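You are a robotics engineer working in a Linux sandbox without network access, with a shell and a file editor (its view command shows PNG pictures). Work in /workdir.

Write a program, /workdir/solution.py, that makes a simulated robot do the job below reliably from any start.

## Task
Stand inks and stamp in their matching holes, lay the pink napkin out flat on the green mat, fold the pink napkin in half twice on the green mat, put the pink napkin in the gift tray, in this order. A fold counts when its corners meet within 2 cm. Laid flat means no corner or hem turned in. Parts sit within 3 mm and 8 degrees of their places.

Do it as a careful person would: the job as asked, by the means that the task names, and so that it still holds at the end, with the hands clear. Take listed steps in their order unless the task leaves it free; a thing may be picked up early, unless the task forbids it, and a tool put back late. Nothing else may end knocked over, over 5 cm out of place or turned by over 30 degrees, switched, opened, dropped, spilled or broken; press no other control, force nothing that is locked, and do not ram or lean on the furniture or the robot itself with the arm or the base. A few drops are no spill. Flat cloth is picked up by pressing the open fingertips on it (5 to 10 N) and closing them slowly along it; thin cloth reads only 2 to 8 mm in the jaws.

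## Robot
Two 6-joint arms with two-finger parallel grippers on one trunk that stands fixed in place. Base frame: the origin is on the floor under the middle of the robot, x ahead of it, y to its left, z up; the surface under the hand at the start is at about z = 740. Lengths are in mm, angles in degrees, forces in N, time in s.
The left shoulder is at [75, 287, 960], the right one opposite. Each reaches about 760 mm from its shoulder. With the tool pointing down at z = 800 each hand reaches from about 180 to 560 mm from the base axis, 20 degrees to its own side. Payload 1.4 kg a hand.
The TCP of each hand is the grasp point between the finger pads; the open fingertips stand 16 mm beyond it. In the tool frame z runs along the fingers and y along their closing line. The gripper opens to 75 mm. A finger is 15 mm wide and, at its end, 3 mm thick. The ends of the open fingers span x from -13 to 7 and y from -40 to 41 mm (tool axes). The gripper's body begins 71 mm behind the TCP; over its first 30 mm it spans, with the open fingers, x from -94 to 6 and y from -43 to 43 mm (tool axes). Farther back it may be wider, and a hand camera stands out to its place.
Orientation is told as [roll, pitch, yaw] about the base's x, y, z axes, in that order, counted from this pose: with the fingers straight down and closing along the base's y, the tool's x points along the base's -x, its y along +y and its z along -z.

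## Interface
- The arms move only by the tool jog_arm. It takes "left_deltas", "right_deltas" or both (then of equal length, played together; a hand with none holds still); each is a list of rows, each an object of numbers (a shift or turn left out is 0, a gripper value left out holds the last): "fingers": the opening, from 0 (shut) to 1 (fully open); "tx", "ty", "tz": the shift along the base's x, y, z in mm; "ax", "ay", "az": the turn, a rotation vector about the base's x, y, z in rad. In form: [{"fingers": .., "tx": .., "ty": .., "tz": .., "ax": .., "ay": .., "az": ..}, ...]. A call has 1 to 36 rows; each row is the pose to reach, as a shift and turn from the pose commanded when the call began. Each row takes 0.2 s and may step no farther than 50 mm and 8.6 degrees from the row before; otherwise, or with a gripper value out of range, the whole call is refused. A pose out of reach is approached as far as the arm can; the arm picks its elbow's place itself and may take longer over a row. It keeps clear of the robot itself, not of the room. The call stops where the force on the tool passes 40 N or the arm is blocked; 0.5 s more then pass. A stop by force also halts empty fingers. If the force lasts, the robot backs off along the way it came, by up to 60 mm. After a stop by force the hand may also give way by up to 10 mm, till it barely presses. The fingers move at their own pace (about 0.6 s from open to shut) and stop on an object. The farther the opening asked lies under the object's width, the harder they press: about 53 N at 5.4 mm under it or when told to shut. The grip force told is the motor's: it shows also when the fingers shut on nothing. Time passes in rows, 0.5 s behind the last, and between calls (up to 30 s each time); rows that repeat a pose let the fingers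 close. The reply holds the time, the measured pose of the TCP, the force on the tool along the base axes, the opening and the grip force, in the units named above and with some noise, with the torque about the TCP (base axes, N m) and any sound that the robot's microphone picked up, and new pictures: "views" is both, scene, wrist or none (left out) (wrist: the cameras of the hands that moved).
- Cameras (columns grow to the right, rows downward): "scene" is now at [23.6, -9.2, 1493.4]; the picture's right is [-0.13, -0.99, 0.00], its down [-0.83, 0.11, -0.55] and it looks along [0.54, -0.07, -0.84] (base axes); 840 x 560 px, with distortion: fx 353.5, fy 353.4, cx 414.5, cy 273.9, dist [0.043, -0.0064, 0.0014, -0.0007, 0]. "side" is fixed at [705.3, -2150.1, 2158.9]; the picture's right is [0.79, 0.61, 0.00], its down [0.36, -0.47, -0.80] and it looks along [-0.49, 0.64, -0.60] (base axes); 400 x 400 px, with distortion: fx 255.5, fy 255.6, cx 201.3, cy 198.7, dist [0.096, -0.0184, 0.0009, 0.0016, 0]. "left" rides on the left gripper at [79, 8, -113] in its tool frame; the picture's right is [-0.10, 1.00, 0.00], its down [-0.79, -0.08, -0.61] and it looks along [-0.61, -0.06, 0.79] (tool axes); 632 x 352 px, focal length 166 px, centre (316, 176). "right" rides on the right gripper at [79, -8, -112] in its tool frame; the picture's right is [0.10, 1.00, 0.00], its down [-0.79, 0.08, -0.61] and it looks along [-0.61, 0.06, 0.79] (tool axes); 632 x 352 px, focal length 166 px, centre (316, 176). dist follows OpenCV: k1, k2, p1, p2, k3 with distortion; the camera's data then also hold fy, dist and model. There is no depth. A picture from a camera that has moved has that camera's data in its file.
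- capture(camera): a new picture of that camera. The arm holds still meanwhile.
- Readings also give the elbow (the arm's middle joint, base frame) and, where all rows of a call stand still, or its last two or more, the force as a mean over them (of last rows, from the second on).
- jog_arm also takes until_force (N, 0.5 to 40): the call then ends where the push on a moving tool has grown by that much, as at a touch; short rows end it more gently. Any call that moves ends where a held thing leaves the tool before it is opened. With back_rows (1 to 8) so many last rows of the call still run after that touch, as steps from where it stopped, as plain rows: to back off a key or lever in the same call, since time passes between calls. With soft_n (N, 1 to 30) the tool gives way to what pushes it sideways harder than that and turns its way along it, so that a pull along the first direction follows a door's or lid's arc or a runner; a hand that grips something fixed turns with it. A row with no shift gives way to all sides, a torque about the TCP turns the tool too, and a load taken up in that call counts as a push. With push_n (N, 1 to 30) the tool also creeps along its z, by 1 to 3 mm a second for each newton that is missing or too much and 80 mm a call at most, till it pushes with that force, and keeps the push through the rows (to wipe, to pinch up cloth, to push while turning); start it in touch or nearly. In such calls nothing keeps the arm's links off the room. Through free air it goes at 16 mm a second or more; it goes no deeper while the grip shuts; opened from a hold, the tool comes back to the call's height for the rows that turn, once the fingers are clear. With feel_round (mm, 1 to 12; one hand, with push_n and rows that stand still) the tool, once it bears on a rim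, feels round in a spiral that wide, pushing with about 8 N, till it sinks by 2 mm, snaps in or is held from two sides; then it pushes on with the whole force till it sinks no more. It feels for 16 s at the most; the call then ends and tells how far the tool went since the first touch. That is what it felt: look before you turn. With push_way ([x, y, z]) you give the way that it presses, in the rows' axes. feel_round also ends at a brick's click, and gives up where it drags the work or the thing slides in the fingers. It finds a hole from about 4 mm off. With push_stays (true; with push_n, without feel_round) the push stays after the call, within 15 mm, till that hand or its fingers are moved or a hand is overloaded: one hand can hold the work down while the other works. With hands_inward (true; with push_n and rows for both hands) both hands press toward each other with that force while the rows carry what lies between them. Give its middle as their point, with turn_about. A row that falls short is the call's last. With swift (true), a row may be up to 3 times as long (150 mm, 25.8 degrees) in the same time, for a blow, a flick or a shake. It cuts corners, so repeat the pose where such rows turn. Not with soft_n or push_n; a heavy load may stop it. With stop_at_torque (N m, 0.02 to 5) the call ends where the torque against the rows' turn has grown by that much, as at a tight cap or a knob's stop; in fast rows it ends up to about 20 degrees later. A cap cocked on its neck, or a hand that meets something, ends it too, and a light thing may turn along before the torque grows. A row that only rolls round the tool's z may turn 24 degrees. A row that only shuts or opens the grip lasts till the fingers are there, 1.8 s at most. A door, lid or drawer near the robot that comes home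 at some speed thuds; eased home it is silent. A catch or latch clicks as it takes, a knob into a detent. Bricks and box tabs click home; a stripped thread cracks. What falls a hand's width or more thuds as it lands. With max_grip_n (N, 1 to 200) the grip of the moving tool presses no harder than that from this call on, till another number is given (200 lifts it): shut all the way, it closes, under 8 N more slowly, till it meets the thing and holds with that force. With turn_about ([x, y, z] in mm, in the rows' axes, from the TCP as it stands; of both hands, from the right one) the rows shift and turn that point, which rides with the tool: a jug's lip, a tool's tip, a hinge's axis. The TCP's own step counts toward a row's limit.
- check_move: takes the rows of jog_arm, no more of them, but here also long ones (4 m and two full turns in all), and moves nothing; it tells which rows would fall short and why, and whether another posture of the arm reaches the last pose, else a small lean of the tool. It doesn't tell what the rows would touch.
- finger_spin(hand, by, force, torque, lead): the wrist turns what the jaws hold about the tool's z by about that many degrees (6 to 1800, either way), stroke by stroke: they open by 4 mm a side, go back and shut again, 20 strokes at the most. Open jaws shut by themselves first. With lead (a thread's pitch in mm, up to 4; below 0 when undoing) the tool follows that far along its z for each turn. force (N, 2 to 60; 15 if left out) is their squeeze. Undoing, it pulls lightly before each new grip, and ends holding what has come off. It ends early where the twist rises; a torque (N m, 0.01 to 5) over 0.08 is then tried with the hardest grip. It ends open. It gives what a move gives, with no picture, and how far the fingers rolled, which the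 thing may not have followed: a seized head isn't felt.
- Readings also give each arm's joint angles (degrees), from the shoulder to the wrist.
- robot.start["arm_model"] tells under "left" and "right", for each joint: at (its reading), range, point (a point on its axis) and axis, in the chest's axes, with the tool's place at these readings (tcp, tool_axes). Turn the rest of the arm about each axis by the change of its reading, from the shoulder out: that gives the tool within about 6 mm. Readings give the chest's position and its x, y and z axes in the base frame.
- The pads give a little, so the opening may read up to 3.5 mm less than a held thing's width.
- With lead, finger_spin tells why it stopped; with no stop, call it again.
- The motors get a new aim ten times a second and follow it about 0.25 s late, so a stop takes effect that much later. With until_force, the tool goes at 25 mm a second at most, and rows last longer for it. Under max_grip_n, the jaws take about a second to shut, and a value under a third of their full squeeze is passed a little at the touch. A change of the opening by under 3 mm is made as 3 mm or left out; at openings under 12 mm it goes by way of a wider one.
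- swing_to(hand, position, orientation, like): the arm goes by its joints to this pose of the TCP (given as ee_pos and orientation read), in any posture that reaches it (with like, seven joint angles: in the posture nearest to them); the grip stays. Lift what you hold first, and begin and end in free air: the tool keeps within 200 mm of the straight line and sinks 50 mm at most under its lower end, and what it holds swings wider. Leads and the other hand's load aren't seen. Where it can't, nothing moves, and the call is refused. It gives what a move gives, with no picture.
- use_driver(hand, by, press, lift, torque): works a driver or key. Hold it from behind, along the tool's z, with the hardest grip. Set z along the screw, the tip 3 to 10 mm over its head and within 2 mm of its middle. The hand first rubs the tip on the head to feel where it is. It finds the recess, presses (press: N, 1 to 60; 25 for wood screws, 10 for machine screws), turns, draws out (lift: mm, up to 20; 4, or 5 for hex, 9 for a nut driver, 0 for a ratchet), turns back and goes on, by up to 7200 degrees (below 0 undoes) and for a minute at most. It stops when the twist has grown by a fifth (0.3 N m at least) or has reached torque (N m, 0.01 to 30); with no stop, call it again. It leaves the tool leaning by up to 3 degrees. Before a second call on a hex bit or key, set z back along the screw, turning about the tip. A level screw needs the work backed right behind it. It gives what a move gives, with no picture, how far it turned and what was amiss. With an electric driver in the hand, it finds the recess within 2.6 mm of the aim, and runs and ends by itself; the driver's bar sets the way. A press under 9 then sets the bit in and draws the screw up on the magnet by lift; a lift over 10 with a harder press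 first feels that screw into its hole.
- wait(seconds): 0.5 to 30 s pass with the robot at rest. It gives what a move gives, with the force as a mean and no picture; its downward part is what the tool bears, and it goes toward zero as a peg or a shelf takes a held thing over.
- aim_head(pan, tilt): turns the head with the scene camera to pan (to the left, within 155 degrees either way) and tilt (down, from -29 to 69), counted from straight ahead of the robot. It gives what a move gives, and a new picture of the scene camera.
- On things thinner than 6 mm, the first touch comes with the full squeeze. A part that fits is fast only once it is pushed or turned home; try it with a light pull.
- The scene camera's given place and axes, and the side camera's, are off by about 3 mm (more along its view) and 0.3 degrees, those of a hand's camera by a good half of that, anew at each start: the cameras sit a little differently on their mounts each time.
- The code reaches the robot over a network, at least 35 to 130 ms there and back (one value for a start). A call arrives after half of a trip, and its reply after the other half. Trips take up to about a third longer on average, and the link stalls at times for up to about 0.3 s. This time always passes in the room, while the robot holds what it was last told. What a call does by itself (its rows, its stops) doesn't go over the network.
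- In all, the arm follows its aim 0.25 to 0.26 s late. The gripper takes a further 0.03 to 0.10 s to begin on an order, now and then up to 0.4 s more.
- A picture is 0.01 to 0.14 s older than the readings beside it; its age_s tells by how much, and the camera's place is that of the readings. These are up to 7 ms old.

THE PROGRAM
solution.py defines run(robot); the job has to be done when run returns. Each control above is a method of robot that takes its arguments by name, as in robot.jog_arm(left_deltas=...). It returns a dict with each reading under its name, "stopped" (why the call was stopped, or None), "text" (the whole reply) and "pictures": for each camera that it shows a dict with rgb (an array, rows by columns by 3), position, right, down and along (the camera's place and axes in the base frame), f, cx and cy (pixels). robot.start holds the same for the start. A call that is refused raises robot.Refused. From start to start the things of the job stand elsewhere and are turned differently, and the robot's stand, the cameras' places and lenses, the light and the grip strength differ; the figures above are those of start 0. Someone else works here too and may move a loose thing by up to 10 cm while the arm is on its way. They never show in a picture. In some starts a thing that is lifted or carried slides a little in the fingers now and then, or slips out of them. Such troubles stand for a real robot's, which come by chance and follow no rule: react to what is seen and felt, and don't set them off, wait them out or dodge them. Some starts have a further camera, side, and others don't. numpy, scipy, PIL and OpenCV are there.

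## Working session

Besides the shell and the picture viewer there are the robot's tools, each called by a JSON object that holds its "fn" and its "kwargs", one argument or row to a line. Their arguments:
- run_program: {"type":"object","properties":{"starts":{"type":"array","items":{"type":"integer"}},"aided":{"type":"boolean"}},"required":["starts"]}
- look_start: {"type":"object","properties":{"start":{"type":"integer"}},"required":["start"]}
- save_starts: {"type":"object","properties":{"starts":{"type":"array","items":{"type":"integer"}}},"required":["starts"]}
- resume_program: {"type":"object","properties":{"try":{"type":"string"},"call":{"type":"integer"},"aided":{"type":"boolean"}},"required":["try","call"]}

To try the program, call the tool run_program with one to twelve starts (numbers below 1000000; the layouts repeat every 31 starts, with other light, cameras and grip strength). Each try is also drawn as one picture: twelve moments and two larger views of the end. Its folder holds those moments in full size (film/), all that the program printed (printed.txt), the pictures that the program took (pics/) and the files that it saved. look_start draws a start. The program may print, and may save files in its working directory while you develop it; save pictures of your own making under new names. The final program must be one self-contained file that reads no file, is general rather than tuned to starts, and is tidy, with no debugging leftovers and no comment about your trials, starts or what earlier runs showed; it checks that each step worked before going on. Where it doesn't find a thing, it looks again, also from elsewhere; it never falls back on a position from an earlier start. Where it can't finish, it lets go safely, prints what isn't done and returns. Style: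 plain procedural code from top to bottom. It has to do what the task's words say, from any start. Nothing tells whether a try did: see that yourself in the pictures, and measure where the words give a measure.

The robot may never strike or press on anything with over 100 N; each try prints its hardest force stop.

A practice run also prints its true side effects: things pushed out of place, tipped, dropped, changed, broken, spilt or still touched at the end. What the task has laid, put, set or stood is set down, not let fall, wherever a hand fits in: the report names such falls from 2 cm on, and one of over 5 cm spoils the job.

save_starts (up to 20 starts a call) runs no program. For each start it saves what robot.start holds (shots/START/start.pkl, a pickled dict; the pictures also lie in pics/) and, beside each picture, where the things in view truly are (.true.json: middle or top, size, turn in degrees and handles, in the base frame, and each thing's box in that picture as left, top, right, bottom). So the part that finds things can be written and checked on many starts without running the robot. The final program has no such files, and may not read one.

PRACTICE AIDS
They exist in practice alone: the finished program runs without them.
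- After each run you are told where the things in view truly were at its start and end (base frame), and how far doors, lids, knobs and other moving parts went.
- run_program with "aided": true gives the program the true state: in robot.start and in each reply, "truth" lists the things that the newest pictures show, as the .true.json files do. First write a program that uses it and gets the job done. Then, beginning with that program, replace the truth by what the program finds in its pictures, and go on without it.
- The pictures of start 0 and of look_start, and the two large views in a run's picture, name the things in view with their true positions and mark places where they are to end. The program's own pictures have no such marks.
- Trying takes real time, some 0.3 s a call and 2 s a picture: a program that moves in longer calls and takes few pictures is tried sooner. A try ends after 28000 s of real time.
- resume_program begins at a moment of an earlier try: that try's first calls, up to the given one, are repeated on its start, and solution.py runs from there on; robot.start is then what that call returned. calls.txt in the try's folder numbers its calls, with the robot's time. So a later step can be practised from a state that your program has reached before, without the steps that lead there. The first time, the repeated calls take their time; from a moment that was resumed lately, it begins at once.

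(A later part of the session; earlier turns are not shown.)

```bash
cd /workdir/dev; sed -n 305,352p p4_cloth.py; echo ------; cat harness.py explib.py; echo -----; cat exp62.py; echo ----; cat exp64.py
```

```text
def lift(S, goals, length):
    """Takes the hands that hold the napkin up to these poses; two hands turn about their middle."""
    def spread_of(poses):
        spots = np.array([p + TIP * R[:, 2] for p, R in poses])[:, :2]
        return spots.mean(0), spots - spots.mean(0)

    starts = [S['aim'][side] for side in goals]
    least = min(np.linalg.norm(spread_of(poses)[1][0]) for poses in (starts, goals.values()))
    paths = {side: [(p + UP * 50, R)] for side, (p, R) in zip(goals, starts)}
    for share, height in ((0.3, 0.55), (0.65, 0.85)):
        poses = [between(start, goal, share) for start, goal in zip(starts, goals.values())]
        middle, offsets = spread_of(poses)
        for side, (_, R), offset in zip(goals, poses, offsets):
            spot = middle + unit(offset) * max(np.linalg.norm(offset), least)
            paths[side].append(aloft(S, side, spot, MAT_Z + height * length, heading(R[:, 1]) - 90))
    return move(S, {side: path + [goals[side]] for side, path in paths.items()}, step=32, hold=1)


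def lay(S, frame, length, holds, slack=0.0):
    """Lifts the held napkin clear and lays it down so that it trails from the frame's origin along its x.

    holds gives each hand's (y in the frame, yaw).  Two hands part by up to slack more, till the napkin is taut.
    """
    def point(side, ahead):
        return from_frame(frame, [ahead, holds[side][0] + np.sign(holds[side][0]) * wider], 0)[:2]

    def stage(ahead, z):
        return {side: aloft(S, side, point(side, ahead), z, yaw) for side, (_, yaw) in holds.items()}

    top, run, wider = MAT_Z + length + 12, length + 90, 0.0
    while run > length and not all(point(side, run)[0] > max(250, S['mat'][0] - 200)
                                   and reaching(S, side, at(point(side, run), top), yaw, 2, 6)
                                   for side, (_, yaw) in holds.items()):
        run -= 5
    middle = 0.55 * run
    if not lift(S, stage(middle, top + 20), length):
        return False
    settle(S, holds, 4, 1)
    for _ in range(int(slack / 8)):
        wider += 8
        move(S, stage(middle, top + 20), hold=1)
        settle(S, holds, 4, 1)
        lack = abs(holds['left'][0]) + wider - abreast(tips(S, 'left'), tips(S, 'right'))[1]
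        if lack > 7:
            wider -= lack + 5
            break
------

# ---- development harness
import pickle, base64, zlib, time
np.set_printoptions(precision=1, suppress=True, linewidth=200)
DEV = {'calls': 0, 'truth': {}, 'n': 0, 'T0': time.time()}
class Wrap:
    def __init__(self, robot):
        self.r = robot; self.start = robot.start; self.Refused = robot.Refused; self.note(robot.start)
    def note(self, rep):
        for t in rep.get('truth', []) or []:
            DEV['truth'][t['name'] + ('_top' if 'top' in t else '')] = t
        if 't' in rep: DEV['t'] = rep['t']
    def __getattr__(self, name):
        def call(**k):
            if time.time() - DEV['T0'] > DEV.get('limit', 3300): DEV['limit'] = 1e9; raise TimeoutError('dev limit')
            DEV['calls'] += 1
            rep = getattr(self.r, name)(**k); self.note(rep)
            odd = [l for l in rep['text'].split('\n') if not l.startswith(('t:', 'left_', 'right_', 'chest', 'head pan', 'left joints allow', 'right joints allow', 'taken', 'hardest', 'stops so far', 'stopped'))]
            if odd: print('NOTE', DEV['calls'], odd)
            return rep
        return call
def nap():
    t = DEV['truth'].get('pink napkin'); return np.array(t['own_corners']) if t else np.zeros((4, 3))
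def say(*a):
    print('[%d %.0fs r%.0f]' % (DEV['calls'], DEV.get('t', 0), time.time() - DEV['T0']), *a)
def naplog(tag):
    t = DEV['truth'].get('pink napkin')
    if t: say(tag, 'open', t['lies_open'], 'top', t['top_z'], np.array(t['own_corners']).astype(int).tolist(), {k: v for k, v in t.items() if k not in ('name', 'centre', 'corners', 'top_z', 'own_corners', 'lies_open', 'box')} or '')
def keep(S, pic, tag=''):
    DEV['n'] += 1
    pickle.dump((pic, dict(DEV['truth']), {s: hand(S, s) for s in SIDES}, {s: width(S, s) for s in SIDES}, S.get('mat')), open('p%03d_%s_%s.pkl' % (DEV['calls'], pic.get('side', 'head'), tag), 'wb'))
    return pic
def checkpoint(S, tag):
    d = {k: v for k, v in S.items() if k not in ('robot', 'reply')}
    pickle.dump((d, DEV['calls'], DEV['truth']), open('ck_%s.pkl' % tag, 'wb')); say('checkpoint', tag)
def restore(robot):
    d, DEV['calls'], DEV['truth'] = pickle.loads(zlib.decompress(base64.b64decode(RESUME)))
    robot = Wrap(robot)
    S = dict({'astray': set(), 'let go at': []}, **d, robot=robot, reply=robot.start)
    if 't' not in robot.start:
        S['reply'] = robot.wait(seconds=0.5)
    return S
RESUME = None
def leads(S): return {s: np.degrees(S['command'][s] - joints_read(S, s)).round(1).tolist() for s in SIDES}
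NAMES = dict(blue='blue ink bottle', red='red ink bottle', yellow='yellow ink bottle', green='green ink bottle', brown='snowflake stamp')
def truth_error(S, colour, foot):
    T = DEV['truth']
    if NAMES[colour] not in T: return None
    return foot[:2] - T[NAMES[colour]]['centre'][:2] - S['mat'][:2] + T['green mat_top']['top'][:2], T[NAMES[colour]]['tilt']
def truth_hole(colour):
    T = DEV['truth']
    if NAMES[colour] not in T: return None
    t, b = T['gift tray'], T[NAMES[colour]]
    return b['centre'][:2] - from_frame(np.r_[t['centre'][:2], np.radians(t['yaw'])], HOLES[colour], 0)[:2], b['foot_top_z'][0], b['tilt']
def corners(S): return nap()[:,:2]+S['mat'][:2]-DEV['truth'].get('green mat_top',{'top':S['mat']})['top'][:2]

import traceback
def flat_errors(S):
    C=nap()[:,:2];return np.array([np.linalg.norm(C[k]-C[k-1]) for k in range(4)]+[np.linalg.norm(C[0]-C[2]),np.linalg.norm(C[1]-C[3])]).astype(int)
def gaps():
    C=nap();return np.array([np.linalg.norm(C[a]-C[b]) for a,b in ((0,1),(2,3),(1,2),(3,0),(0,2),(1,3))]).astype(int)
def shown(S,tag):
    S['tag']=tag;line=look_at_napkin(S);C=four_corners(line)
    say('RESULT',tag,gaps(),np.linalg.norm(C-np.roll(C,1,0),axis=1).astype(int),np.array(cv2.minAreaRect(np.float32(line))[1]).astype(int),int(area(line)**.5),S.get('F'));return line
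def judged(S,line):
    C=four_corners(line);fr=S.get('last',np.zeros(3))
    say('JUDGE',S['tag'],gaps(),'rect',np.array(sorted(cv2.minAreaRect(np.float32(line))[1])).astype(int),'area',int(area(line)**.5),'sides',np.linalg.norm(C-np.roll(C,1,0),axis=1).astype(int),to_frame(fr,corners(S)).T.round().astype(int).tolist(),(nap()[:,2]-742).astype(int))
corners_true = corners
_stand_parts=stand_parts
def stand_parts(S):
    try: _stand_parts(S)
    except Trouble as t: say('PARTS FAILED',t); S['heap']=[]; withdraw(S)
def ask(S,paths):
    rows={}
    for side,poses in paths.items():
        p0,R0=forward(side,S['command'][side]);rows[side+'_deltas']=[]
        for pose in poses:
            p,R=forward(side,joints_for(S,side,*pose))
            rows[side+'_deltas'].append(dict(zip(('tx','ty','tz','ax','ay','az'),map(float,np.r_[p-p0,rotvec(R@R0.T)]))))
    DEV['calls']+=1
    return S['robot'].r.check_move(**rows)['text']
def revive(robot,call):
    S=restore(robot);DEV['calls']=call
    for side in SIDES: start_afresh(S,side)
    look_for_tray(S);return S
def state(S,tag):
    S['tag']=tag;line=look_at_napkin(S)
    say('STATE',tag,'area %.3f rough %.1f'%(area(line)/312**2,roughness(line)),'depth',depth_in(line,corners(S)).round(),'z',(nap()[:,2]-742).round());return line
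def closeup(S,side,xy,yaw=None):
    travel(S,side,aloft(S,side,xy,MAT_Z+25,yaw),hold=1,fingers={side:60});keep(S,hand_picture(S,side),'close')
def closeups(S,line):
    try:
        C=corners(S);c=line.mean(0);spots=[C.mean(0)] if np.ptp(C,axis=0).max()<120 else [C[C[:,1].argmin()],C[C[:,1].argmax()]]
        for xy in spots:
            side='right' if len(spots)==1 or xy[1]<c[1] else 'left'
            for lean in (0,28)[:3-len(spots)]:
                p=at(xy+8*unit(c-xy),MAT_Z+32);f=reaching(S,side,p,heading(c-xy),lean,5)
                if f and room(S,side,tips_at(p,tool(*f)),hand_points(75))>5:
                    travel(S,side,tips_at(p,tool(*f)),hold=2,fingers={side:75});keep(S,hand_picture(S,side),'close')
            withdraw(S,[side])
    except TimeoutError: raise
    except Exception: print(traceback.format_exc())
-----
DEV['limit']=2250
def tframe(S,ref):
    C=corners(S);o=np.argsort(to_frame(ref,C)[:,0]);n,f=C[o[:2]].mean(0),C[o[2:]].mean(0);yaw=heading(f-n)
    return np.r_[(n+f)/2+76*toward(yaw+90),np.radians(yaw)],np.linalg.norm(f-n)
def snap(S,fr): return to_frame(fr,corners(S)).T.round(1).tolist()+[(nap()[:,2]-742).round().tolist()]
def two_bites(S,fr,along,insets,opening,want):
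    points=hand_points(opening);best=(np.inf,None)
    for right in sorted(range(0,29,4),key=lambda r:abs(r-want)):
        for left in range(12,49,4):
            if not 36<=left+right<=64 or abs(right-want)+left/6>best[0]: continue
            b={'left':(from_frame(fr,[along,78-insets[0]],0)[:2],np.degrees(fr[2])-90,left),'right':(from_frame(fr,[along,insets[1]-78],0)[:2],np.degrees(fr[2])+90,right)}
            c=sum(max(strain(S,s,over(b,z)[s],points) for z in (-10,50)) for s in SIDES)
            if c<30: best=min(best,(c+3*crowding(S,over(b,-6))+abs(right-want)+left/6,b),key=lambda e:e[0])
    return best[1] if best[0]<60 else None
def press2(S,bites,F):
    return move(S,{s:[pose,pressing(S,s,pose,F[s])] for s,pose in over(bites,0).items()},step=10,hold=2)
def close2(S,bites,F,to,speed,R):
    for k in range(6):
        rows=max(round((max(width(S,s) for s in bites)-to)/speed)+1,2)
        steps={s:np.linspace(width(S,s),to,rows+1)[1:] for s in bites}
        if grip(S,{s:np.where(v<4,0,v) for s,v in steps.items()},rows=rows): break
        R.setdefault('stops',[]).append([width(S,s) for s in bites])
        if F: press2(S,bites,F)
def hm(S,bites): return [np.r_[to_frame(np.r_[0,0,np.radians(b[1])],tips(S,s)-b[0]),(lambda p,R:p[2]+TIP*R[2,2]-MAT_Z)(*hand(S,s)),np.degrees(hand(S,s)[1][2,1])].round(1).tolist() for s,b in bites.items()]
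def draw_out(S,fr):
    fr,L=tframe(S,fr);R=dict(v='reset',a=snap(S,fr));withdraw(S)
    ways={s:(from_frame(fr,[g*(L/2-45),-10],0)[:2],from_frame(fr,[g*(156-45+8),-10],0)[:2]) for s,g in SIDES.items()}
    drag(S,ways,6);R['b']=snap(S,fr);say('TRIAL',R)
    S['tag']='reset';look_at_napkin(S)
def pre_gather(S,fr,along,R,pick):
    R.update(y=pick([0,12,25]),lean=pick([4,16,28]),F0=pick([5,10,18]),to=pick([0,15,30]),op0=pick([60,72]))
    b={'left':(from_frame(fr,[along,R['y']],0)[:2],np.degrees(fr[2])-90,R['lean'])};F={'left':R['F0']}
    if strain(S,'left',over(b,-10)['left'],hand_points(72))>40: return None
    withdraw(S,['right']);come_down(S,b,R['op0']);R['a']=snap(S,fr);press2(S,b,F);R['m0']=hm(S,b)
    close2(S,b,F,R['to'],5,R);R['g']=snap(S,fr);R['w0']=width(S,'left')
    return b
def trial(S,fr,n,pick):
    fr,L=tframe(S,fr)
    if L<298: draw_out(S,fr);fr,L=tframe(S,fr)
    v=pick([1,1,1,1,1,2,3,3]);along=19.5*pick([-1,0,0,1]);insets=pick([18,24,32]),pick([18,24])
    R=dict(v=v,n=n,along=along,insets=insets,opening=pick([52,60,70]) if v!=2 else 70,speed=pick([3,5,9]) if v==1 else 5)
    F=R['F']={'left':pick([6,10,16]),'right':pick([3,6,10,16,24])}
    bites=two_bites(S,fr,along,insets,R['opening'],pick([4,12,20,28]))
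    if bites is None: return say('no bites')
    R['leans']=[b[2] for b in bites.values()]
    if v==3:
        b=pre_gather(S,fr,along,R,pick)
        if b is None: return say('no pre')
        move(S,over(b,7),hold=1);grip(S,{'left':40});move(S,over(b,60),step=20);R['g2']=snap(S,fr)
        keep(S,hand_picture(S,'left'),'arch');R['opening']=pick([44,56]);F=R['F']=pick([None,{'left':4,'right':4}])
        move(S,over({'left':bites['left']},70))
    come_down(S,bites,R['opening'])
    if v!=3: R['a']=snap(S,fr)
    if F: press2(S,bites,F)
    else: move(S,over(bites,5),hold=1);settle(S,bites,1.5,2)
    R['p']=snap(S,fr);R['m']=hm(S,bites);pics=v==3 or n%3==0
    if pics: keep(S,hand_picture(S,'right'),'pressed')
    if v==2:
        close2(S,bites,F,28,5,R);R['g']=snap(S,fr);move(S,over(bites,14),hold=2);R['g2']=snap(S,fr)
        move(S,over(bites,5),hold=1);settle(S,bites,1.5,2);R['m2']=hm(S,bites);F=None
    close2(S,bites,F,0,R['speed'],R);R['c']=snap(S,fr);R['w']=[width(S,s) for s in SIDES];R['mc']=hm(S,bites)
    if pics: keep(S,hand_picture(S,'right'),'closed')
    if v!=1:
        move(S,over(bites,45),step=14,hold=1);R['l']=snap(S,fr);keep(S,hand_picture(S,'right'),'lifted');F={'left':5,'right':5};press2(S,bites,F)
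    grip(S,dict.fromkeys(SIDES,np.linspace(10,R['opening'] if v==1 else 72,7)),rows=8)
    move(S,over(bites,20),step=14);R['o']=snap(S,fr);say('TRIAL',R)
    if v!=1: lift_off(S)
def lone_fold(S,fr,pick):
    fr,L=tframe(S,fr);R=dict(v=4);S['tag']='lone'
    line=look_at_napkin(S);plan=plan_second_fold(S,line)
    if not plan[0]<np.inf: return
    _,frame,_,stages,start=plan
    def pk(o): return 0 if 0 in o else 16 if 16 in o else 72 if 72 in o else 10
    b=pre_gather(S,fr,0,R,pk);hold=(0,-90,16)
    move(S,over(b,28),step=12,hold=1)
    def sweep(way,**k): return move(S,{'left':[carrying(S,'left',w,hold,*st)[1] for w,st in way]},**k)
    ahead,height,trail=stages[0];top=np.r_[from_frame(frame,[ahead,0],0)[:2],frame[2]]
    up=[(fr+(top-fr)*s,(0,height+20*(1-s**2),trail*s)) for s in np.linspace(0,1,7)]
    sweep([(fr,(0,height/2,0)),up[0]],step=24);sweep(up[1:],step=26,turn=5,hold=3);R['h']=snap(S,frame);keep(S,head_picture(S),'lonehang')
    sweep([(frame,np.add(a,np.subtract(c,a)*s)) for a,c in zip(stages,stages[1:]) for s in (0.5,1)],step=26,hold=2)
    R['laid']=snap(S,frame);say('TRIAL',R);grip(S,{'left':22});sweep([(frame,(-39,16,stages[-1][2]))],step=10);S['last']=frame;look_at_fold(S)
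def fold_twice(S):
    for _ in range(3):
        line,plan=lay_flat(S);S['tag']='fold1';fold(S,plan,44,7,3,12);line=look_at_fold(S)
        if misfit(line,316,158)<25: break
    trials(S,line)
def trials(S,line):
    rng=np.random.default_rng();pick=lambda o:o[rng.integers(len(o))]
    fr=plan_second_fold(S,line)[4];n=0
    while time.time()-DEV['T0']<DEV.get('until',2000) and n<DEV.get('most',99):
        trial(S,fr,n,pick);n+=1
    draw_out(S,fr);lone_fold(S,fr,pick)
    raise Trouble('end of experiment')
----
def run(robot):
    S=restore(robot);look_for_tray(S)
    line=look_at_napkin(S)
    fold(S,plan_first_fold(S,line),44,7,3);line=look_at_fold(S)
    fold(S,plan_second_fold(S,line),50,9,-1);line=look_at_fold(S)
```

```bash
cd /workdir/dev; grep -n "^def " p1_base.py p2_see.py p3_parts.py; sed -n '/^def send/,/^def head_picture/p' p1_base.py | head -220
```

```text
p1_base.py:30:def rot(vector):
p1_base.py:34:def rotvec(R):
p1_base.py:38:def unit(v):
p1_base.py:42:def heading(v):
p1_base.py:46:def toward(degrees):
p1_base.py:50:def wrap(degrees, period=360):
p1_base.py:54:def at(xy, z):
p1_base.py:58:def grid(*ranges):
p1_base.py:62:def tool(yaw=0.0, lean=0.0, roll=0.0):
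p1_base.py:68:def arm_base(side):
p1_base.py:72:def forward(side, q):
p1_base.py:80:def inverse(side, p, R):
p1_base.py:93:def read_pose(reply, side):
p1_base.py:98:def true_pose(side, model, q):
p1_base.py:104:def joints_for(S, side, p, R):
p1_base.py:109:def margin(S, side, p, R):
p1_base.py:115:def joints_read(S, side):
p1_base.py:119:def joints_now(S, side):
p1_base.py:124:def hand(S, side):
p1_base.py:128:def friction(q):
p1_base.py:140:def send(S, plans, fingers=None, **options):
p1_base.py:174:def start_afresh(S, side):
p1_base.py:188:def between(a, b, share):
p1_base.py:192:def move(S, paths, step=38.0, turn=6.5, hold=0, fingers=None, **options):
p1_base.py:218:def in_small_steps(S, plans):
p1_base.py:235:def miss(S, side):
p1_base.py:241:def settle(S, sides, within=1.5, tries=4):
p1_base.py:257:def tips_at(point, R):
p1_base.py:262:def reaching(S, side, point, yaw=None, lean=10, spare=10, roll=0):
p1_base.py:274:def grip(S, openings, rows=3, **options):
p1_base.py:279:def width(S, side):
p1_base.py:283:def parked(side):
p1_base.py:287:def park(S, sides=tuple(SIDES), **options):
p1_base.py:293:def camera_axes(pic):
p1_base.py:298:def placed(pic, p, R):
p1_base.py:302:def nudged(pic, x):
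p1_base.py:306:def project(pic, points):
p1_base.py:318:def rays(pic, pixels):
p1_base.py:325:def on_plane(pic, pixels, z):
p1_base.py:330:def in_picture(pic, pixels, border=2):
p1_base.py:335:def sample(image, pixels):
p1_base.py:344:def mounted(pic, mount, side, model, q):
p1_base.py:350:def hand_picture(S, side):
p1_base.py:360:def head_picture(S):
p1_base.py:373:def to_frame(frame, points):
p1_base.py:379:def from_frame(frame, points, z):
p1_base.py:385:def smooth(pic, sigma=1.0):
p1_base.py:389:def square(size):
p1_base.py:393:def mat_mask(pic):
p1_base.py:403:def mat_rim(pic, mask):
p1_base.py:421:def off_rim(mat, points):
p1_base.py:425:def softened(errors, scale):
p1_base.py:429:def grid_marks(pic, mat, mask, reach):
p1_base.py:451:def find_mat(pic):
p1_base.py:479:def place_by_mat(pic, mat, rough):
p1_base.py:508:def table_white(pic, mat):
p1_base.py:519:def learn_from(S, side, pic, rough=False):
p1_base.py:542:def calibrate(S, side):
p1_base.py:567:def begin(robot):
p1_base.py:576:def get_ready(S):
p2_see.py:29:def likeness(pic, *colours):
p2_see.py:36:def edge_pixels(pic, sides, arcs, feet, axes, step):
p2_see.py:52:def part_scores(pic, image, shape, feet, axes):
p2_see.py:63:def fit_part(pic, shape, foot, axis, free):
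p2_see.py:75:def best_places(scores, places, apart, count):
p2_see.py:84:def standing_parts(pic, colour, low, high, z=TABLE_Z + 1):
p2_see.py:97:def lying_part(pic, colour, near, bias):
p2_see.py:113:def circle(middle, radius, count):
p2_see.py:118:def tray_scores(pic, images, frames):
p2_see.py:131:def find_tray(pic, low, high):
p2_see.py:155:def place_by_tray(pic, tray, filled):
p3_parts.py:15:def hand_points(opening):
p3_parts.py:24:def off_tray(S, points):
p3_parts.py:29:def within_floor(S, points):
p3_parts.py:34:def room(S, side, pose, points, spared=None):
p3_parts.py:53:def apart(S, poses):
p3_parts.py:66:def strain(S, side, pose, points):
p3_parts.py:75:def best_grasp(S, side, colour, foot, leans, grips, picking):
p3_parts.py:98:def round_the_base(side, start, goal):
p3_parts.py:110:def travel(S, side, goal, clear=870.0, **options):
p3_parts.py:121:def withdraw(S, sides=tuple(SIDES)):
p3_parts.py:138:def hole_place(S, colour):
p3_parts.py:142:def look_for_tray(S):
p3_parts.py:157:def sightings(S, pic, colour, least):
p3_parts.py:164:def note_parts(S, pic):
p3_parts.py:171:def seated(S, pic, colour):
p3_parts.py:177:def survey(S):
p3_parts.py:194:def search(S):
p3_parts.py:206:def sight_part(S, side, colour, foot, reach, least):
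p3_parts.py:217:def take_part(S, side, colour, yaw, lean, hold):
p3_parts.py:254:def holding(held, foot, yaw):
p3_parts.py:261:def still_held(S, side, held):
p3_parts.py:265:def carry_part(S, side, colour, held, foot, yaw):
p3_parts.py:282:def let_go(S, side, opening):
p3_parts.py:290:def set_down(S, side, colour, held, foot, yaw):
p3_parts.py:302:def elbow_room(S, colour, spots):
p3_parts.py:308:def hand_over(S, colour, lean, hold):
p3_parts.py:335:def astride(colour, foot, axis, way, lean):
p3_parts.py:341:def stand_up(S, colour, foot, axis):
p3_parts.py:386:def sight_hole(S, colour):
p3_parts.py:397:def insert_part(S, colour, held, yaw):
p3_parts.py:441:def stand_part(S, colour):
p3_parts.py:462:def stand_parts(S):
def send(S, plans, fingers=None, **options):
    """Plays rows of commanded joint angles, one list for each side, and keeps track of the command."""
    count = len(next(iter(plans.values())))
    for first in range(0, count, 36):
        rows = {}
        for side, plan in plans.items():
            p0, R0 = forward(side, S['command'][side])
            rows[side + '_deltas'] = []
            for k in range(first, min(first + 36, count)):
                p, R = forward(side, plan[k])
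                row = dict(zip(('tx', 'ty', 'tz', 'ax', 'ay', 'az'), map(float, np.r_[p - p0, rotvec(R @ R0.T)])))
                if fingers and side in fingers:
                    openings = np.atleast_1d(fingers[side])
                    row['fingers'] = float(np.clip(openings[min(k, len(openings) - 1)] / 75, 0, 1))
                rows[side + '_deltas'].append(row)
        if first + 36 < count:
            S['reply'] = S['robot'].jog_arm(**rows, **dict(options, views='none'))
        else:
            S['reply'] = S['robot'].jog_arm(**rows, **dict({'views': 'none'}, **options))
        for side, plan in plans.items():
            S['command'][side] = plan[min(first + 36, count) - 1]
        if S['reply']['stopped']:
            print('stopped:', S['reply']['stopped'])
            for side in plans:
                S['command'][side] = joints_read(S, side)
                S['aim'][side] = hand(S, side)
            return False
        if 'out of reach' in S['reply']['text']:
            for side in plans:
                start_afresh(S, side)
            return False
    return True


def start_afresh(S, side):
    """Makes the command known again, after the robot has changed it by itself, by swinging to where the hand is."""
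    reply = S['reply']
    S['command'][side] = joints_read(S, side)
    try:
        S['reply'] = S['robot'].swing_to(hand=side, position=list(reply[side + '_ee_pos']), like=list(reply[side + '_joint angles']),
                                         orientation=list(reply[side + '_orientation']))
        S['astray'].discard(side)
    except S['robot'].Refused:
        S['astray'].add(side)
        say('swing refused', side)  #DEV
    S['aim'][side] = hand(S, side)


def between(a, b, share):
    return a[0] + (b[0] - a[0]) * share, rot(rotvec(b[1] @ a[1].T) * share) @ a[1]


def move(S, paths, step=38.0, turn=6.5, hold=0, fingers=None, **options):
    """Leads the hands through lists of true poses, with the joints' friction allowed for.  False if stopped."""
    paths = {side: [S['aim'][side]] + (path if isinstance(path, list) else [path]) for side, path in paths.items()}
    poses = {side: [] for side in paths}
    for k in range(len(next(iter(paths.values()))) - 1):
        need = max(max(np.linalg.norm(path[k + 1][0] - path[k][0]) / step,
                       np.degrees(np.linalg.norm(rotvec(path[k + 1][1] @ path[k][1].T))) / turn) for path in paths.values())
        count = max(1, int(np.ceil(need - 1e-6)))
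        for side, path in paths.items():
            poses[side] += [between(path[k], path[k + 1], (i + 1) / count) for i in range(count)]
    plans = {}
    for side, path in paths.items():
        last = joints_read(S, side)
        lead = S['command'][side] - last
        plans[side] = []
        angles = [np.clip(joints_for(S, side, *pose), JOINT_LOW, JOINT_HIGH) for pose in poses[side]]
        for q, after in zip(angles, angles[1:] + angles[-1:]):
            limit = friction(q)
            lead = np.clip(lead + np.clip(5 * (q - last), -0.7 * limit, 0.7 * limit), -limit, limit)
            plans[side].append(q + lead + JOINT_LAG * (after - q))
            last = q
        plans[side] += plans[side][-1:] * hold
        S['aim'][side] = path[-1]
    return send(S, in_small_steps(S, plans), fingers, **options)


def in_small_steps(S, plans):
    """Splits any row that is longer than the robot accepts."""
    def too_long(side, rows):
        poses = [forward(side, q) for q in rows]
        return any(np.linalg.norm(p1 - p0) > 48.5 or np.degrees(np.linalg.norm(rotvec(R1 @ R0.T))) > 8.3
                   for (p0, R0), (p1, R1) in zip(poses, poses[1:]))

    result = {side: [S['command'][side]] for side in plans}
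    for k in range(len(next(iter(plans.values())))):
        count = 2
        while any(too_long(side, np.linspace(result[side][-1], plan[k], count)) for side, plan in plans.items()):
            count += 1
        for side, plan in plans.items():
            result[side] += list(np.linspace(result[side][-1], plan[k], count)[1:])
    return {side: rows[1:] for side, rows in result.items()}


def miss(S, side):
    """How far the fingertips are from where they are meant to be."""
    (p, R), (p_aim, R_aim) = hand(S, side), S['aim'][side]
    return p + TIP * R[:, 2] - p_aim - TIP * R_aim[:, 2]


def settle(S, sides, within=1.5, tries=4):
    """Works off what friction has left between the hands and their aims, the slant of the closing line included."""
    for _ in range(tries):
        plans = {}
        for side in sides:
            slant = np.degrees(hand(S, side)[1][2, 1] - S['aim'][side][1][2, 1])
            if max(np.linalg.norm(miss(S, side)), 4 * abs(slant)) > within:
                goal, q = joints_for(S, side, *S['aim'][side]), joints_read(S, side)
                error = goal - joints_now(S, side)
                way, lead = np.sign(error), S['command'][side] - q
                wanted = q + error + way * np.clip(way * lead, 0.65 * friction(q), friction(q) + np.radians(1.5))
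                plans[side] = [np.where(np.abs(error) > np.radians(0.08), wanted, S['command'][side])] * 2
        if not plans or not send(S, in_small_steps(S, plans)):
            break


def tips_at(point, R):
    """The pose that puts the fingertips at a point."""
    return np.asarray(point, float) - TIP * R[:, 2], R


def reaching(S, side, point, yaw=None, lean=10, spare=10, roll=0):
    """Yaw and lean, as near to the wished ones as reach allows, for the fingertips at a point; None if too far."""
    bearing = heading(point[:2] - arm_base(side))
    yaw = bearing if yaw is None else bearing + wrap(yaw - bearing)
    options = [(extra + 45 * share * abs(yaw - bearing) / 30, yaw + share * (bearing - yaw), lean + extra)
               for share in np.linspace(0, 1, 6) for extra in range(0, 90 - int(lean), 3)]
    for _, turned, leaned in sorted(options):
        if margin(S, side, *tips_at(point, tool(turned, leaned, roll))) > spare:
            return turned, leaned
    return None


def grip(S, openings, rows=3, **options):
    """Moves the fingers to these openings (mm) with the arms at rest."""
    return send(S, {side: [S['command'][side]] * rows for side in openings}, openings, **options)


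def width(S, side):
    return S['reply'][side + '_width']


def parked(side):
    return np.array([270.0, 300.0 if side == 'left' else -400.0, 1130.0]), tool(0 if side == 'left' else -25, 35)


def park(S, sides=tuple(SIDES), **options):
    return move(S, {side: parked(side) for side in sides}, step=44, **options)


# ---------------------------------------------------------------- cameras

def camera_axes(pic):
    u, _, v = np.linalg.svd(np.array([pic['right'], pic['down'], pic['along']], float).T)
    return u @ v


def placed(pic, p, R):
    return dict(pic, position=np.asarray(p, float), right=R[:, 0], down=R[:, 1], along=R[:, 2])


def nudged(pic, x):
    return placed(pic, pic['position'] + x[:3], rot(np.radians(x[3:6])) @ camera_axes(pic))


def project(pic, points):
    c = (np.asarray(points, float) - pic['position']) @ np.array([pic['right'], pic['down'], pic['along']], float).T
    depth = np.maximum(c[..., 2], 1e-3)
    x, y = c[..., 0] / depth, c[..., 1] / depth
    if 'dist' in pic:
        k1, k2, p1, p2, k3 = pic['dist']
        r2 = np.minimum(x * x + y * y, 3.0)
        k = 1 + r2 * (k1 + r2 * (k2 + r2 * k3))
        x, y = x * k + 2 * p1 * x * y + p2 * (r2 + 2 * x * x), y * k + p1 * (r2 + 2 * y * y) + 2 * p2 * x * y
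    return np.stack([x * pic['f'] + pic['cx'], y * pic.get('fy', pic['f']) + pic['cy']], -1)


def rays(pic, pixels):
    K = np.array([[pic['f'], 0, pic['cx']], [0, pic.get('fy', pic['f']), pic['cy']], [0, 0, 1]])
    flat = np.asarray(pixels, float).reshape(-1, 1, 2)
    flat = cv2.undistortPoints(flat, K, np.array(pic.get('dist', np.zeros(5)), float)).reshape(-1, 2)
    return np.c_[flat, np.ones(len(flat))] @ camera_axes(pic).T


def on_plane(pic, pixels, z):
    d = rays(pic, pixels)
    return pic['position'] + d * ((z - pic['position'][2]) / np.minimum(d[:, 2], -1e-3))[:, None]


def in_picture(pic, pixels, border=2):
    height, breadth = pic['rgb'].shape[:2]
    return ((pixels >= border) & (pixels <= [breadth - 1 - border, height - 1 - border])).all(-1)


def sample(image, pixels):
    """The image's values at any array of pixel positions."""
    flat = np.asarray(pixels, float).reshape(-1, 2)
    layers = image[..., None] if image.ndim == 2 else image
    values = np.stack([map_coordinates(layers[..., c], flat.T[::-1], output=np.float32, order=1, mode='nearest')
                       for c in range(layers.shape[2])], -1)
    return values.reshape(np.shape(pixels)[:-1] + image.shape[2:])


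def mounted(pic, mount, side, model, q):
    """A hand camera's picture with the place that the arm's model gives it."""
    p, R = true_pose(side, model, q)
    return placed(pic, p + R @ (mount[0] + model[9:12]), R @ rot(np.radians(model[12:15])) @ mount[1])


def hand_picture(S, side):
    """A new picture of a hand's camera, placed where that camera truly is."""
    S['reply'] = S['robot'].jog_arm(**{side + '_deltas': [{}]}, views='wrist')
    pic = S['reply']['pictures'][side]
    p, R = read_pose(S['reply'], side)
    S['mount'][side] = R.T @ (np.array(pic['position'], float) - p), R.T @ camera_axes(pic)
    return dict(mounted(pic, S['mount'][side], side, S['model'][side], joints_now(S, side)), side=side,
                white=S['white'].get(side))
```

```bash
cd /workdir/dev; grep -l "nip" exp*.py | tr '\n' ' '; echo; for n in $(seq 30 61); do [ -f exp$n.py ] && echo "exp$n: $(grep -o '^def [a-z_0-9]*' exp$n.py | cut -c5- | tr '\n' ' ')"; done; ls /workdir; ls /workdir/runs | tail -5
```

```text
exp35.py 
exp30: grab cycle run 
exp31: run 
exp32: scoop cycle run 
exp33: grab cycle run 
exp34: run 
exp35: run 
exp36: run 
exp37: shovel st take_end zlay run 
exp38: run 
exp39: fold_again run 
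exp40: fold_again run 
exp41: fold_again run 
exp42: run 
exp43: fold_again run 
exp44: settle_log fold_again run 
exp45: run 
exp46: run 
exp47: run 
exp48: run 
exp49: run 
exp50: run 
exp51: run 
exp52: run 
exp53: set_down pack_napkin 
exp54: run 
exp55: run 
exp56: zs rub peek run 
exp57: zs peek trace run 
exp58: zs drag run 
exp59: run 
exp60: pack_napkin 
exp61: run 
dev
mont.py
pics
runs
shots
show_truth.py
solution.py
start0
v.png
v2.png
092_start48
092_start49
092_start50
093_start0
094_start1
```

```bash
cd /workdir/dev; cat t53.py | head -40; python3 t53.py | cut -c1-190 | tail -70
```

```text
import glob,re,ast,numpy as np
for d in sorted(glob.glob('../runs/0[6-9]*_start*')):
    try: L=open(d+'/printed.txt').read().split('\n')
    except: continue
    last=None;f1=None
    for i,l in enumerate(L):
        if re.match(r'\[.*?\] fold \d',l): last=i
        m=re.search(r'JUDGE fold(\d) \[(.*?)\]',l)
        if not m: continue
        g=np.array(m[2].split(),int)
        if m[1]=='1': f1=np.sort(g)[1];n=0;continue
        if last is None: continue
        seg=L[last:i];h=re.search(r'(\{.*\})',L[last]);h=ast.literal_eval(h[1]) if h else None
        p=[re.search(r'pinch (\d+) (\d+).*(\[[\d., ]+\])$',x).groups() for x in seg if re.search(r'\] pinch \d',x)]
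        st=sum('left the tool' in x for x in seg);n+=1
        hang=[re.search(r'hanging \[\[.*?\], (\[.*?\])\] (\[.*?\])',x).groups() for x in seg if ' hanging ' in x]
        print(d[8:11],d[17:].ljust(2),'n',n,'f1',f1,[int(v[2]) for v in h.values()],p,'stops',st,*(hang[0] if hang else ()),'->',g.max() if g.max()<280 else '-')
072 2  n 1 f1 310 [22, 22] [] stops 2 [151, 150, -157, -156] [25 16 18 26] -> -
076 2  n 1 f1 39 [22, 22] [] stops 3 -> -
077 2  n 1 f1 7 [22, 19] [] stops 0 -> -
078 2  n 1 f1 7 [36, 12] [] stops 1 [-71, -64, -80, -73] [22  8 20 22] -> 24
082 0  n 1 f1 16 [40, 4] [('70', '10', '[2.9, 3.6]')] stops 0 [-62, -63, -67, -65] [ 8 28 10 11] -> 18
082 1  n 1 f1 15 [36, 4] [('70', '10', '[12.6, 2.4]')] stops 1 [-109, -91, -92, -84] [ 2 16 17 17] -> 52
082 1  n 1 f1 28 [36, 4] [('70', '10', '[13.6, 2.4]')] stops 1 [-98, -85, -109, -94] [27 26 32 16] -> 25
082 10 n 1 f1 15 [36, 8] [('70', '10', '[2.4, 8.7]')] stops 2 [-69, 13, -17, -77] [17  2  1 31] -> 83
082 11 n 1 f1 24 [40, 12] [('70', '10', '[2.1, 3.0]')] stops 0 [-88, -44, -42, -78] [24 29  1 16] -> 59
082 11 n 1 f1 17 [36, 16] [('70', '10', '[2.5, 2.8]')] stops 0 [-65, -48, -66, -62] [38 16 20 38] -> 45
082 13 n 1 f1 8 [40, 12] [('70', '10', '[2.4, 3.2]')] stops 2 [-89, -77, -74, -76] [17 24 22 25] -> 16
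082 15 n 1 f1 10 [40, 4] [('70', '10', '[2.3, 2.7]')] stops 0 [-77, -78, -67, -73] [27 33 15 27] -> 19
082 16 n 1 f1 30 [36, 4] [('70', '10', '[3.0, 2.8]')] stops 0 [-63, -68, -57, -67] [20 39  5 33] -> 42
082 17 n 1 f1 11 [32, 8] [('70', '10', '[2.3, 2.9]')] stops 0 [-69, -70, -77, -59] [ 4 13 19  5] -> 23
082 3  n 1 f1 7 [40, 4] [('70', '10', '[2.3, 3.2]')] stops 0 [-89, -71, -95, -83] [20 25 18  5] -> 29
082 3  n 1 f1 27 [40, 4] [('70', '10', '[2.9, 2.9]')] stops 0 [-63, -50, -54, -72] [ 9 31 26 38] -> 24
082 5  n 1 f1 22 [40, 12] [('70', '10', '[2.5, 3.2]')] stops 1 [-69, -64, -83, -75] [ 1 28 33 16] -> 37
082 5  n 1 f1 21 [40, 4] [('70', '10', '[2.5, 3.2]')] stops 0 [-82, -61, -71, -76] [21 30  5 22] -> 27
082 6  n 1 f1 79 [36, 4] [('70', '10', '[16.0, 3.0]')] stops 1 [17, -76, -99, -83] [ 1 28 27 50] -> 116
082 7  n 1 f1 38 [40, 8] [('70', '10', '[2.3, 2.5]')] stops 1 [-56, -78, -78, -66] [ 9 56 26 24] -> 46
090 12 n 1 f1 9 [36, 4] [('70', '10', '[2.5, 2.7]')] stops 0 [-85, -73, -61, -72] [25 19 -1 11] -> 42
090 12 n 1 f1 11 [36, 4] [('70', '10', '[2.2, 2.7]')] stops 1 [-70, -65, -75, -80] [19 20 27 45] -> 30
090 14 n 1 f1 5 [36, 8] [('70', '10', '[2.4, 2.6]')] stops 1 [-85, -72, -70, -72] [42 20 15 27] -> 22
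090 14 n 1 f1 7 [36, 4] [('70', '10', '[2.8, 3.8]')] stops 0 [-66, -72, -73, -73] [22 20 20 45] -> 19
090 18 n 1 f1 21 [32, 8] [('70', '10', '[3.5, 3.0]')] stops 0 [-76, -60, -92, -89] [20 31 39 43] -> 30
090 18 n 1 f1 12 [36, 4] [('70', '10', '[2.4, 7.8]')] stops 1 -> -
090 19 n 1 f1 2 [32, 8] [('70', '10', '[2.5, 3.9]')] stops 1 [-75, -71, -69, -70] [40 19 19 23] -> 20
090 2  n 1 f1 11 [32, 16] [('70', '10', '[2.4, 2.9]')] stops 0 [-75, -86, -92, -73] [30 35 29 23] -> 29
090 31 n 1 f1 7 [40, 4] [('70', '10', '[2.4, 2.7]')] stops 2 [-78, -69, -69, -75] [37 17  9 27] -> 19
090 31 n 1 f1 40 [40, 4] [('70', '10', '[8.6, 2.7]')] stops 1 -> -
090 38 n 1 f1 12 [36, 16] [('70', '10', '[2.5, 3.8]')] stops 1 [-91, -84, -83, -73] [33 26 26 34] -> 8
090 38 n 1 f1 2 [40, 12] [('70', '10', '[4.0, 2.7]')] stops 0 [-78, -71, -76, -66] [37 25 24 25] -> 25
090 4  n 1 f1 5 [36, 16] [('70', '10', '[2.9, 2.7]')] stops 0 [-64, -74, -76, -68] [ 7 23 30 19] -> 16
090 48 n 1 f1 7 [36, 4] [('70', '10', '[11.2, 2.4]')] stops 0 -> -
090 48 n 2 f1 7 [36, 4] [('70', '10', '[2.4, 3.5]')] stops 0 [-79, -79, -78, -69] [24 38 31 26] -> 29
090 8  n 1 f1 5 [40, 12] [('70', '10', '[2.4, 2.6]')] stops 2 [-59, -72, -76, -75] [ 1 19 29 17] -> 50
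090 8  n 1 f1 20 [40, 8] [('70', '10', '[2.2, 7.8]')] stops 3 -> 256
090 9  n 1 f1 19 [36, 4] [('70', '10', '[12.7, 2.7]')] stops 0 -> -
090 9  n 2 f1 19 [36, 4] [('70', '10', '[12.7, 2.5]')] stops 1 -> -
090 9  n 3 f1 19 [36, 4] [('70', '10', '[14.0, 3.6]')] stops 0 -> -
092 34 n 1 f1 7 [36, 16] [('50', '9', '[2.1, 7.4]')] stops 0 [-56, 33, 7, -76] [24  2  2 30] -> 135
092 34 n 1 f1 11 [40, 16] [('50', '9', '[1.7, 2.0]')] stops 1 [79, -59, -76, 53] [ 1 16 14  1] -> 182
092 36 n 1 f1 21 [28, 24] [('50', '9', '[2.2, 2.8]')] stops 1 [-74, -43, -52, -68] [28 31 -1 24] -> 44
092 37 n 1 f1 2 [40, 20] [('50', '9', '[1.9, 8.4]')] stops 1 [-37, 111, 74, -60] [16 -1  2 26] -> 211
092 42 n 1 f1 5 [32, 24] [('50', '9', '[2.4, 2.9]')] stops 1 [-54, -67, -81, -80] [17 40 18 15] -> 32
092 42 n 1 f1 9 [32, 24] [('50', '9', '[2.4, 7.7]')] stops 1 [-27, -66, -84, -28] [-1 40 29 -1] -> 88
092 44 n 1 f1 12 [40, 16] [('50', '9', '[9.1, 2.7]')] stops 0 [-80, -69, -79, -57] [25 39 29  4] -> 43
092 46 n 1 f1 13 [36, 16] [('50', '9', '[2.3, 8.2]')] stops 1 [-60, -89, -102, -63] [18 33 27  5] -> 68
092 47 n 1 f1 2 [40, 8] [('50', '9', '[2.8, 2.8]')] stops 0 [-71, -57, -73, -78] [17 32 15 15] -> 21
092 50 n 1 f1 21 [28, 24] [('50', '9', '[2.9, 3.1]')] stops 0 [-65, -68, -66, -61] [22 45 15 14] -> 29
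```

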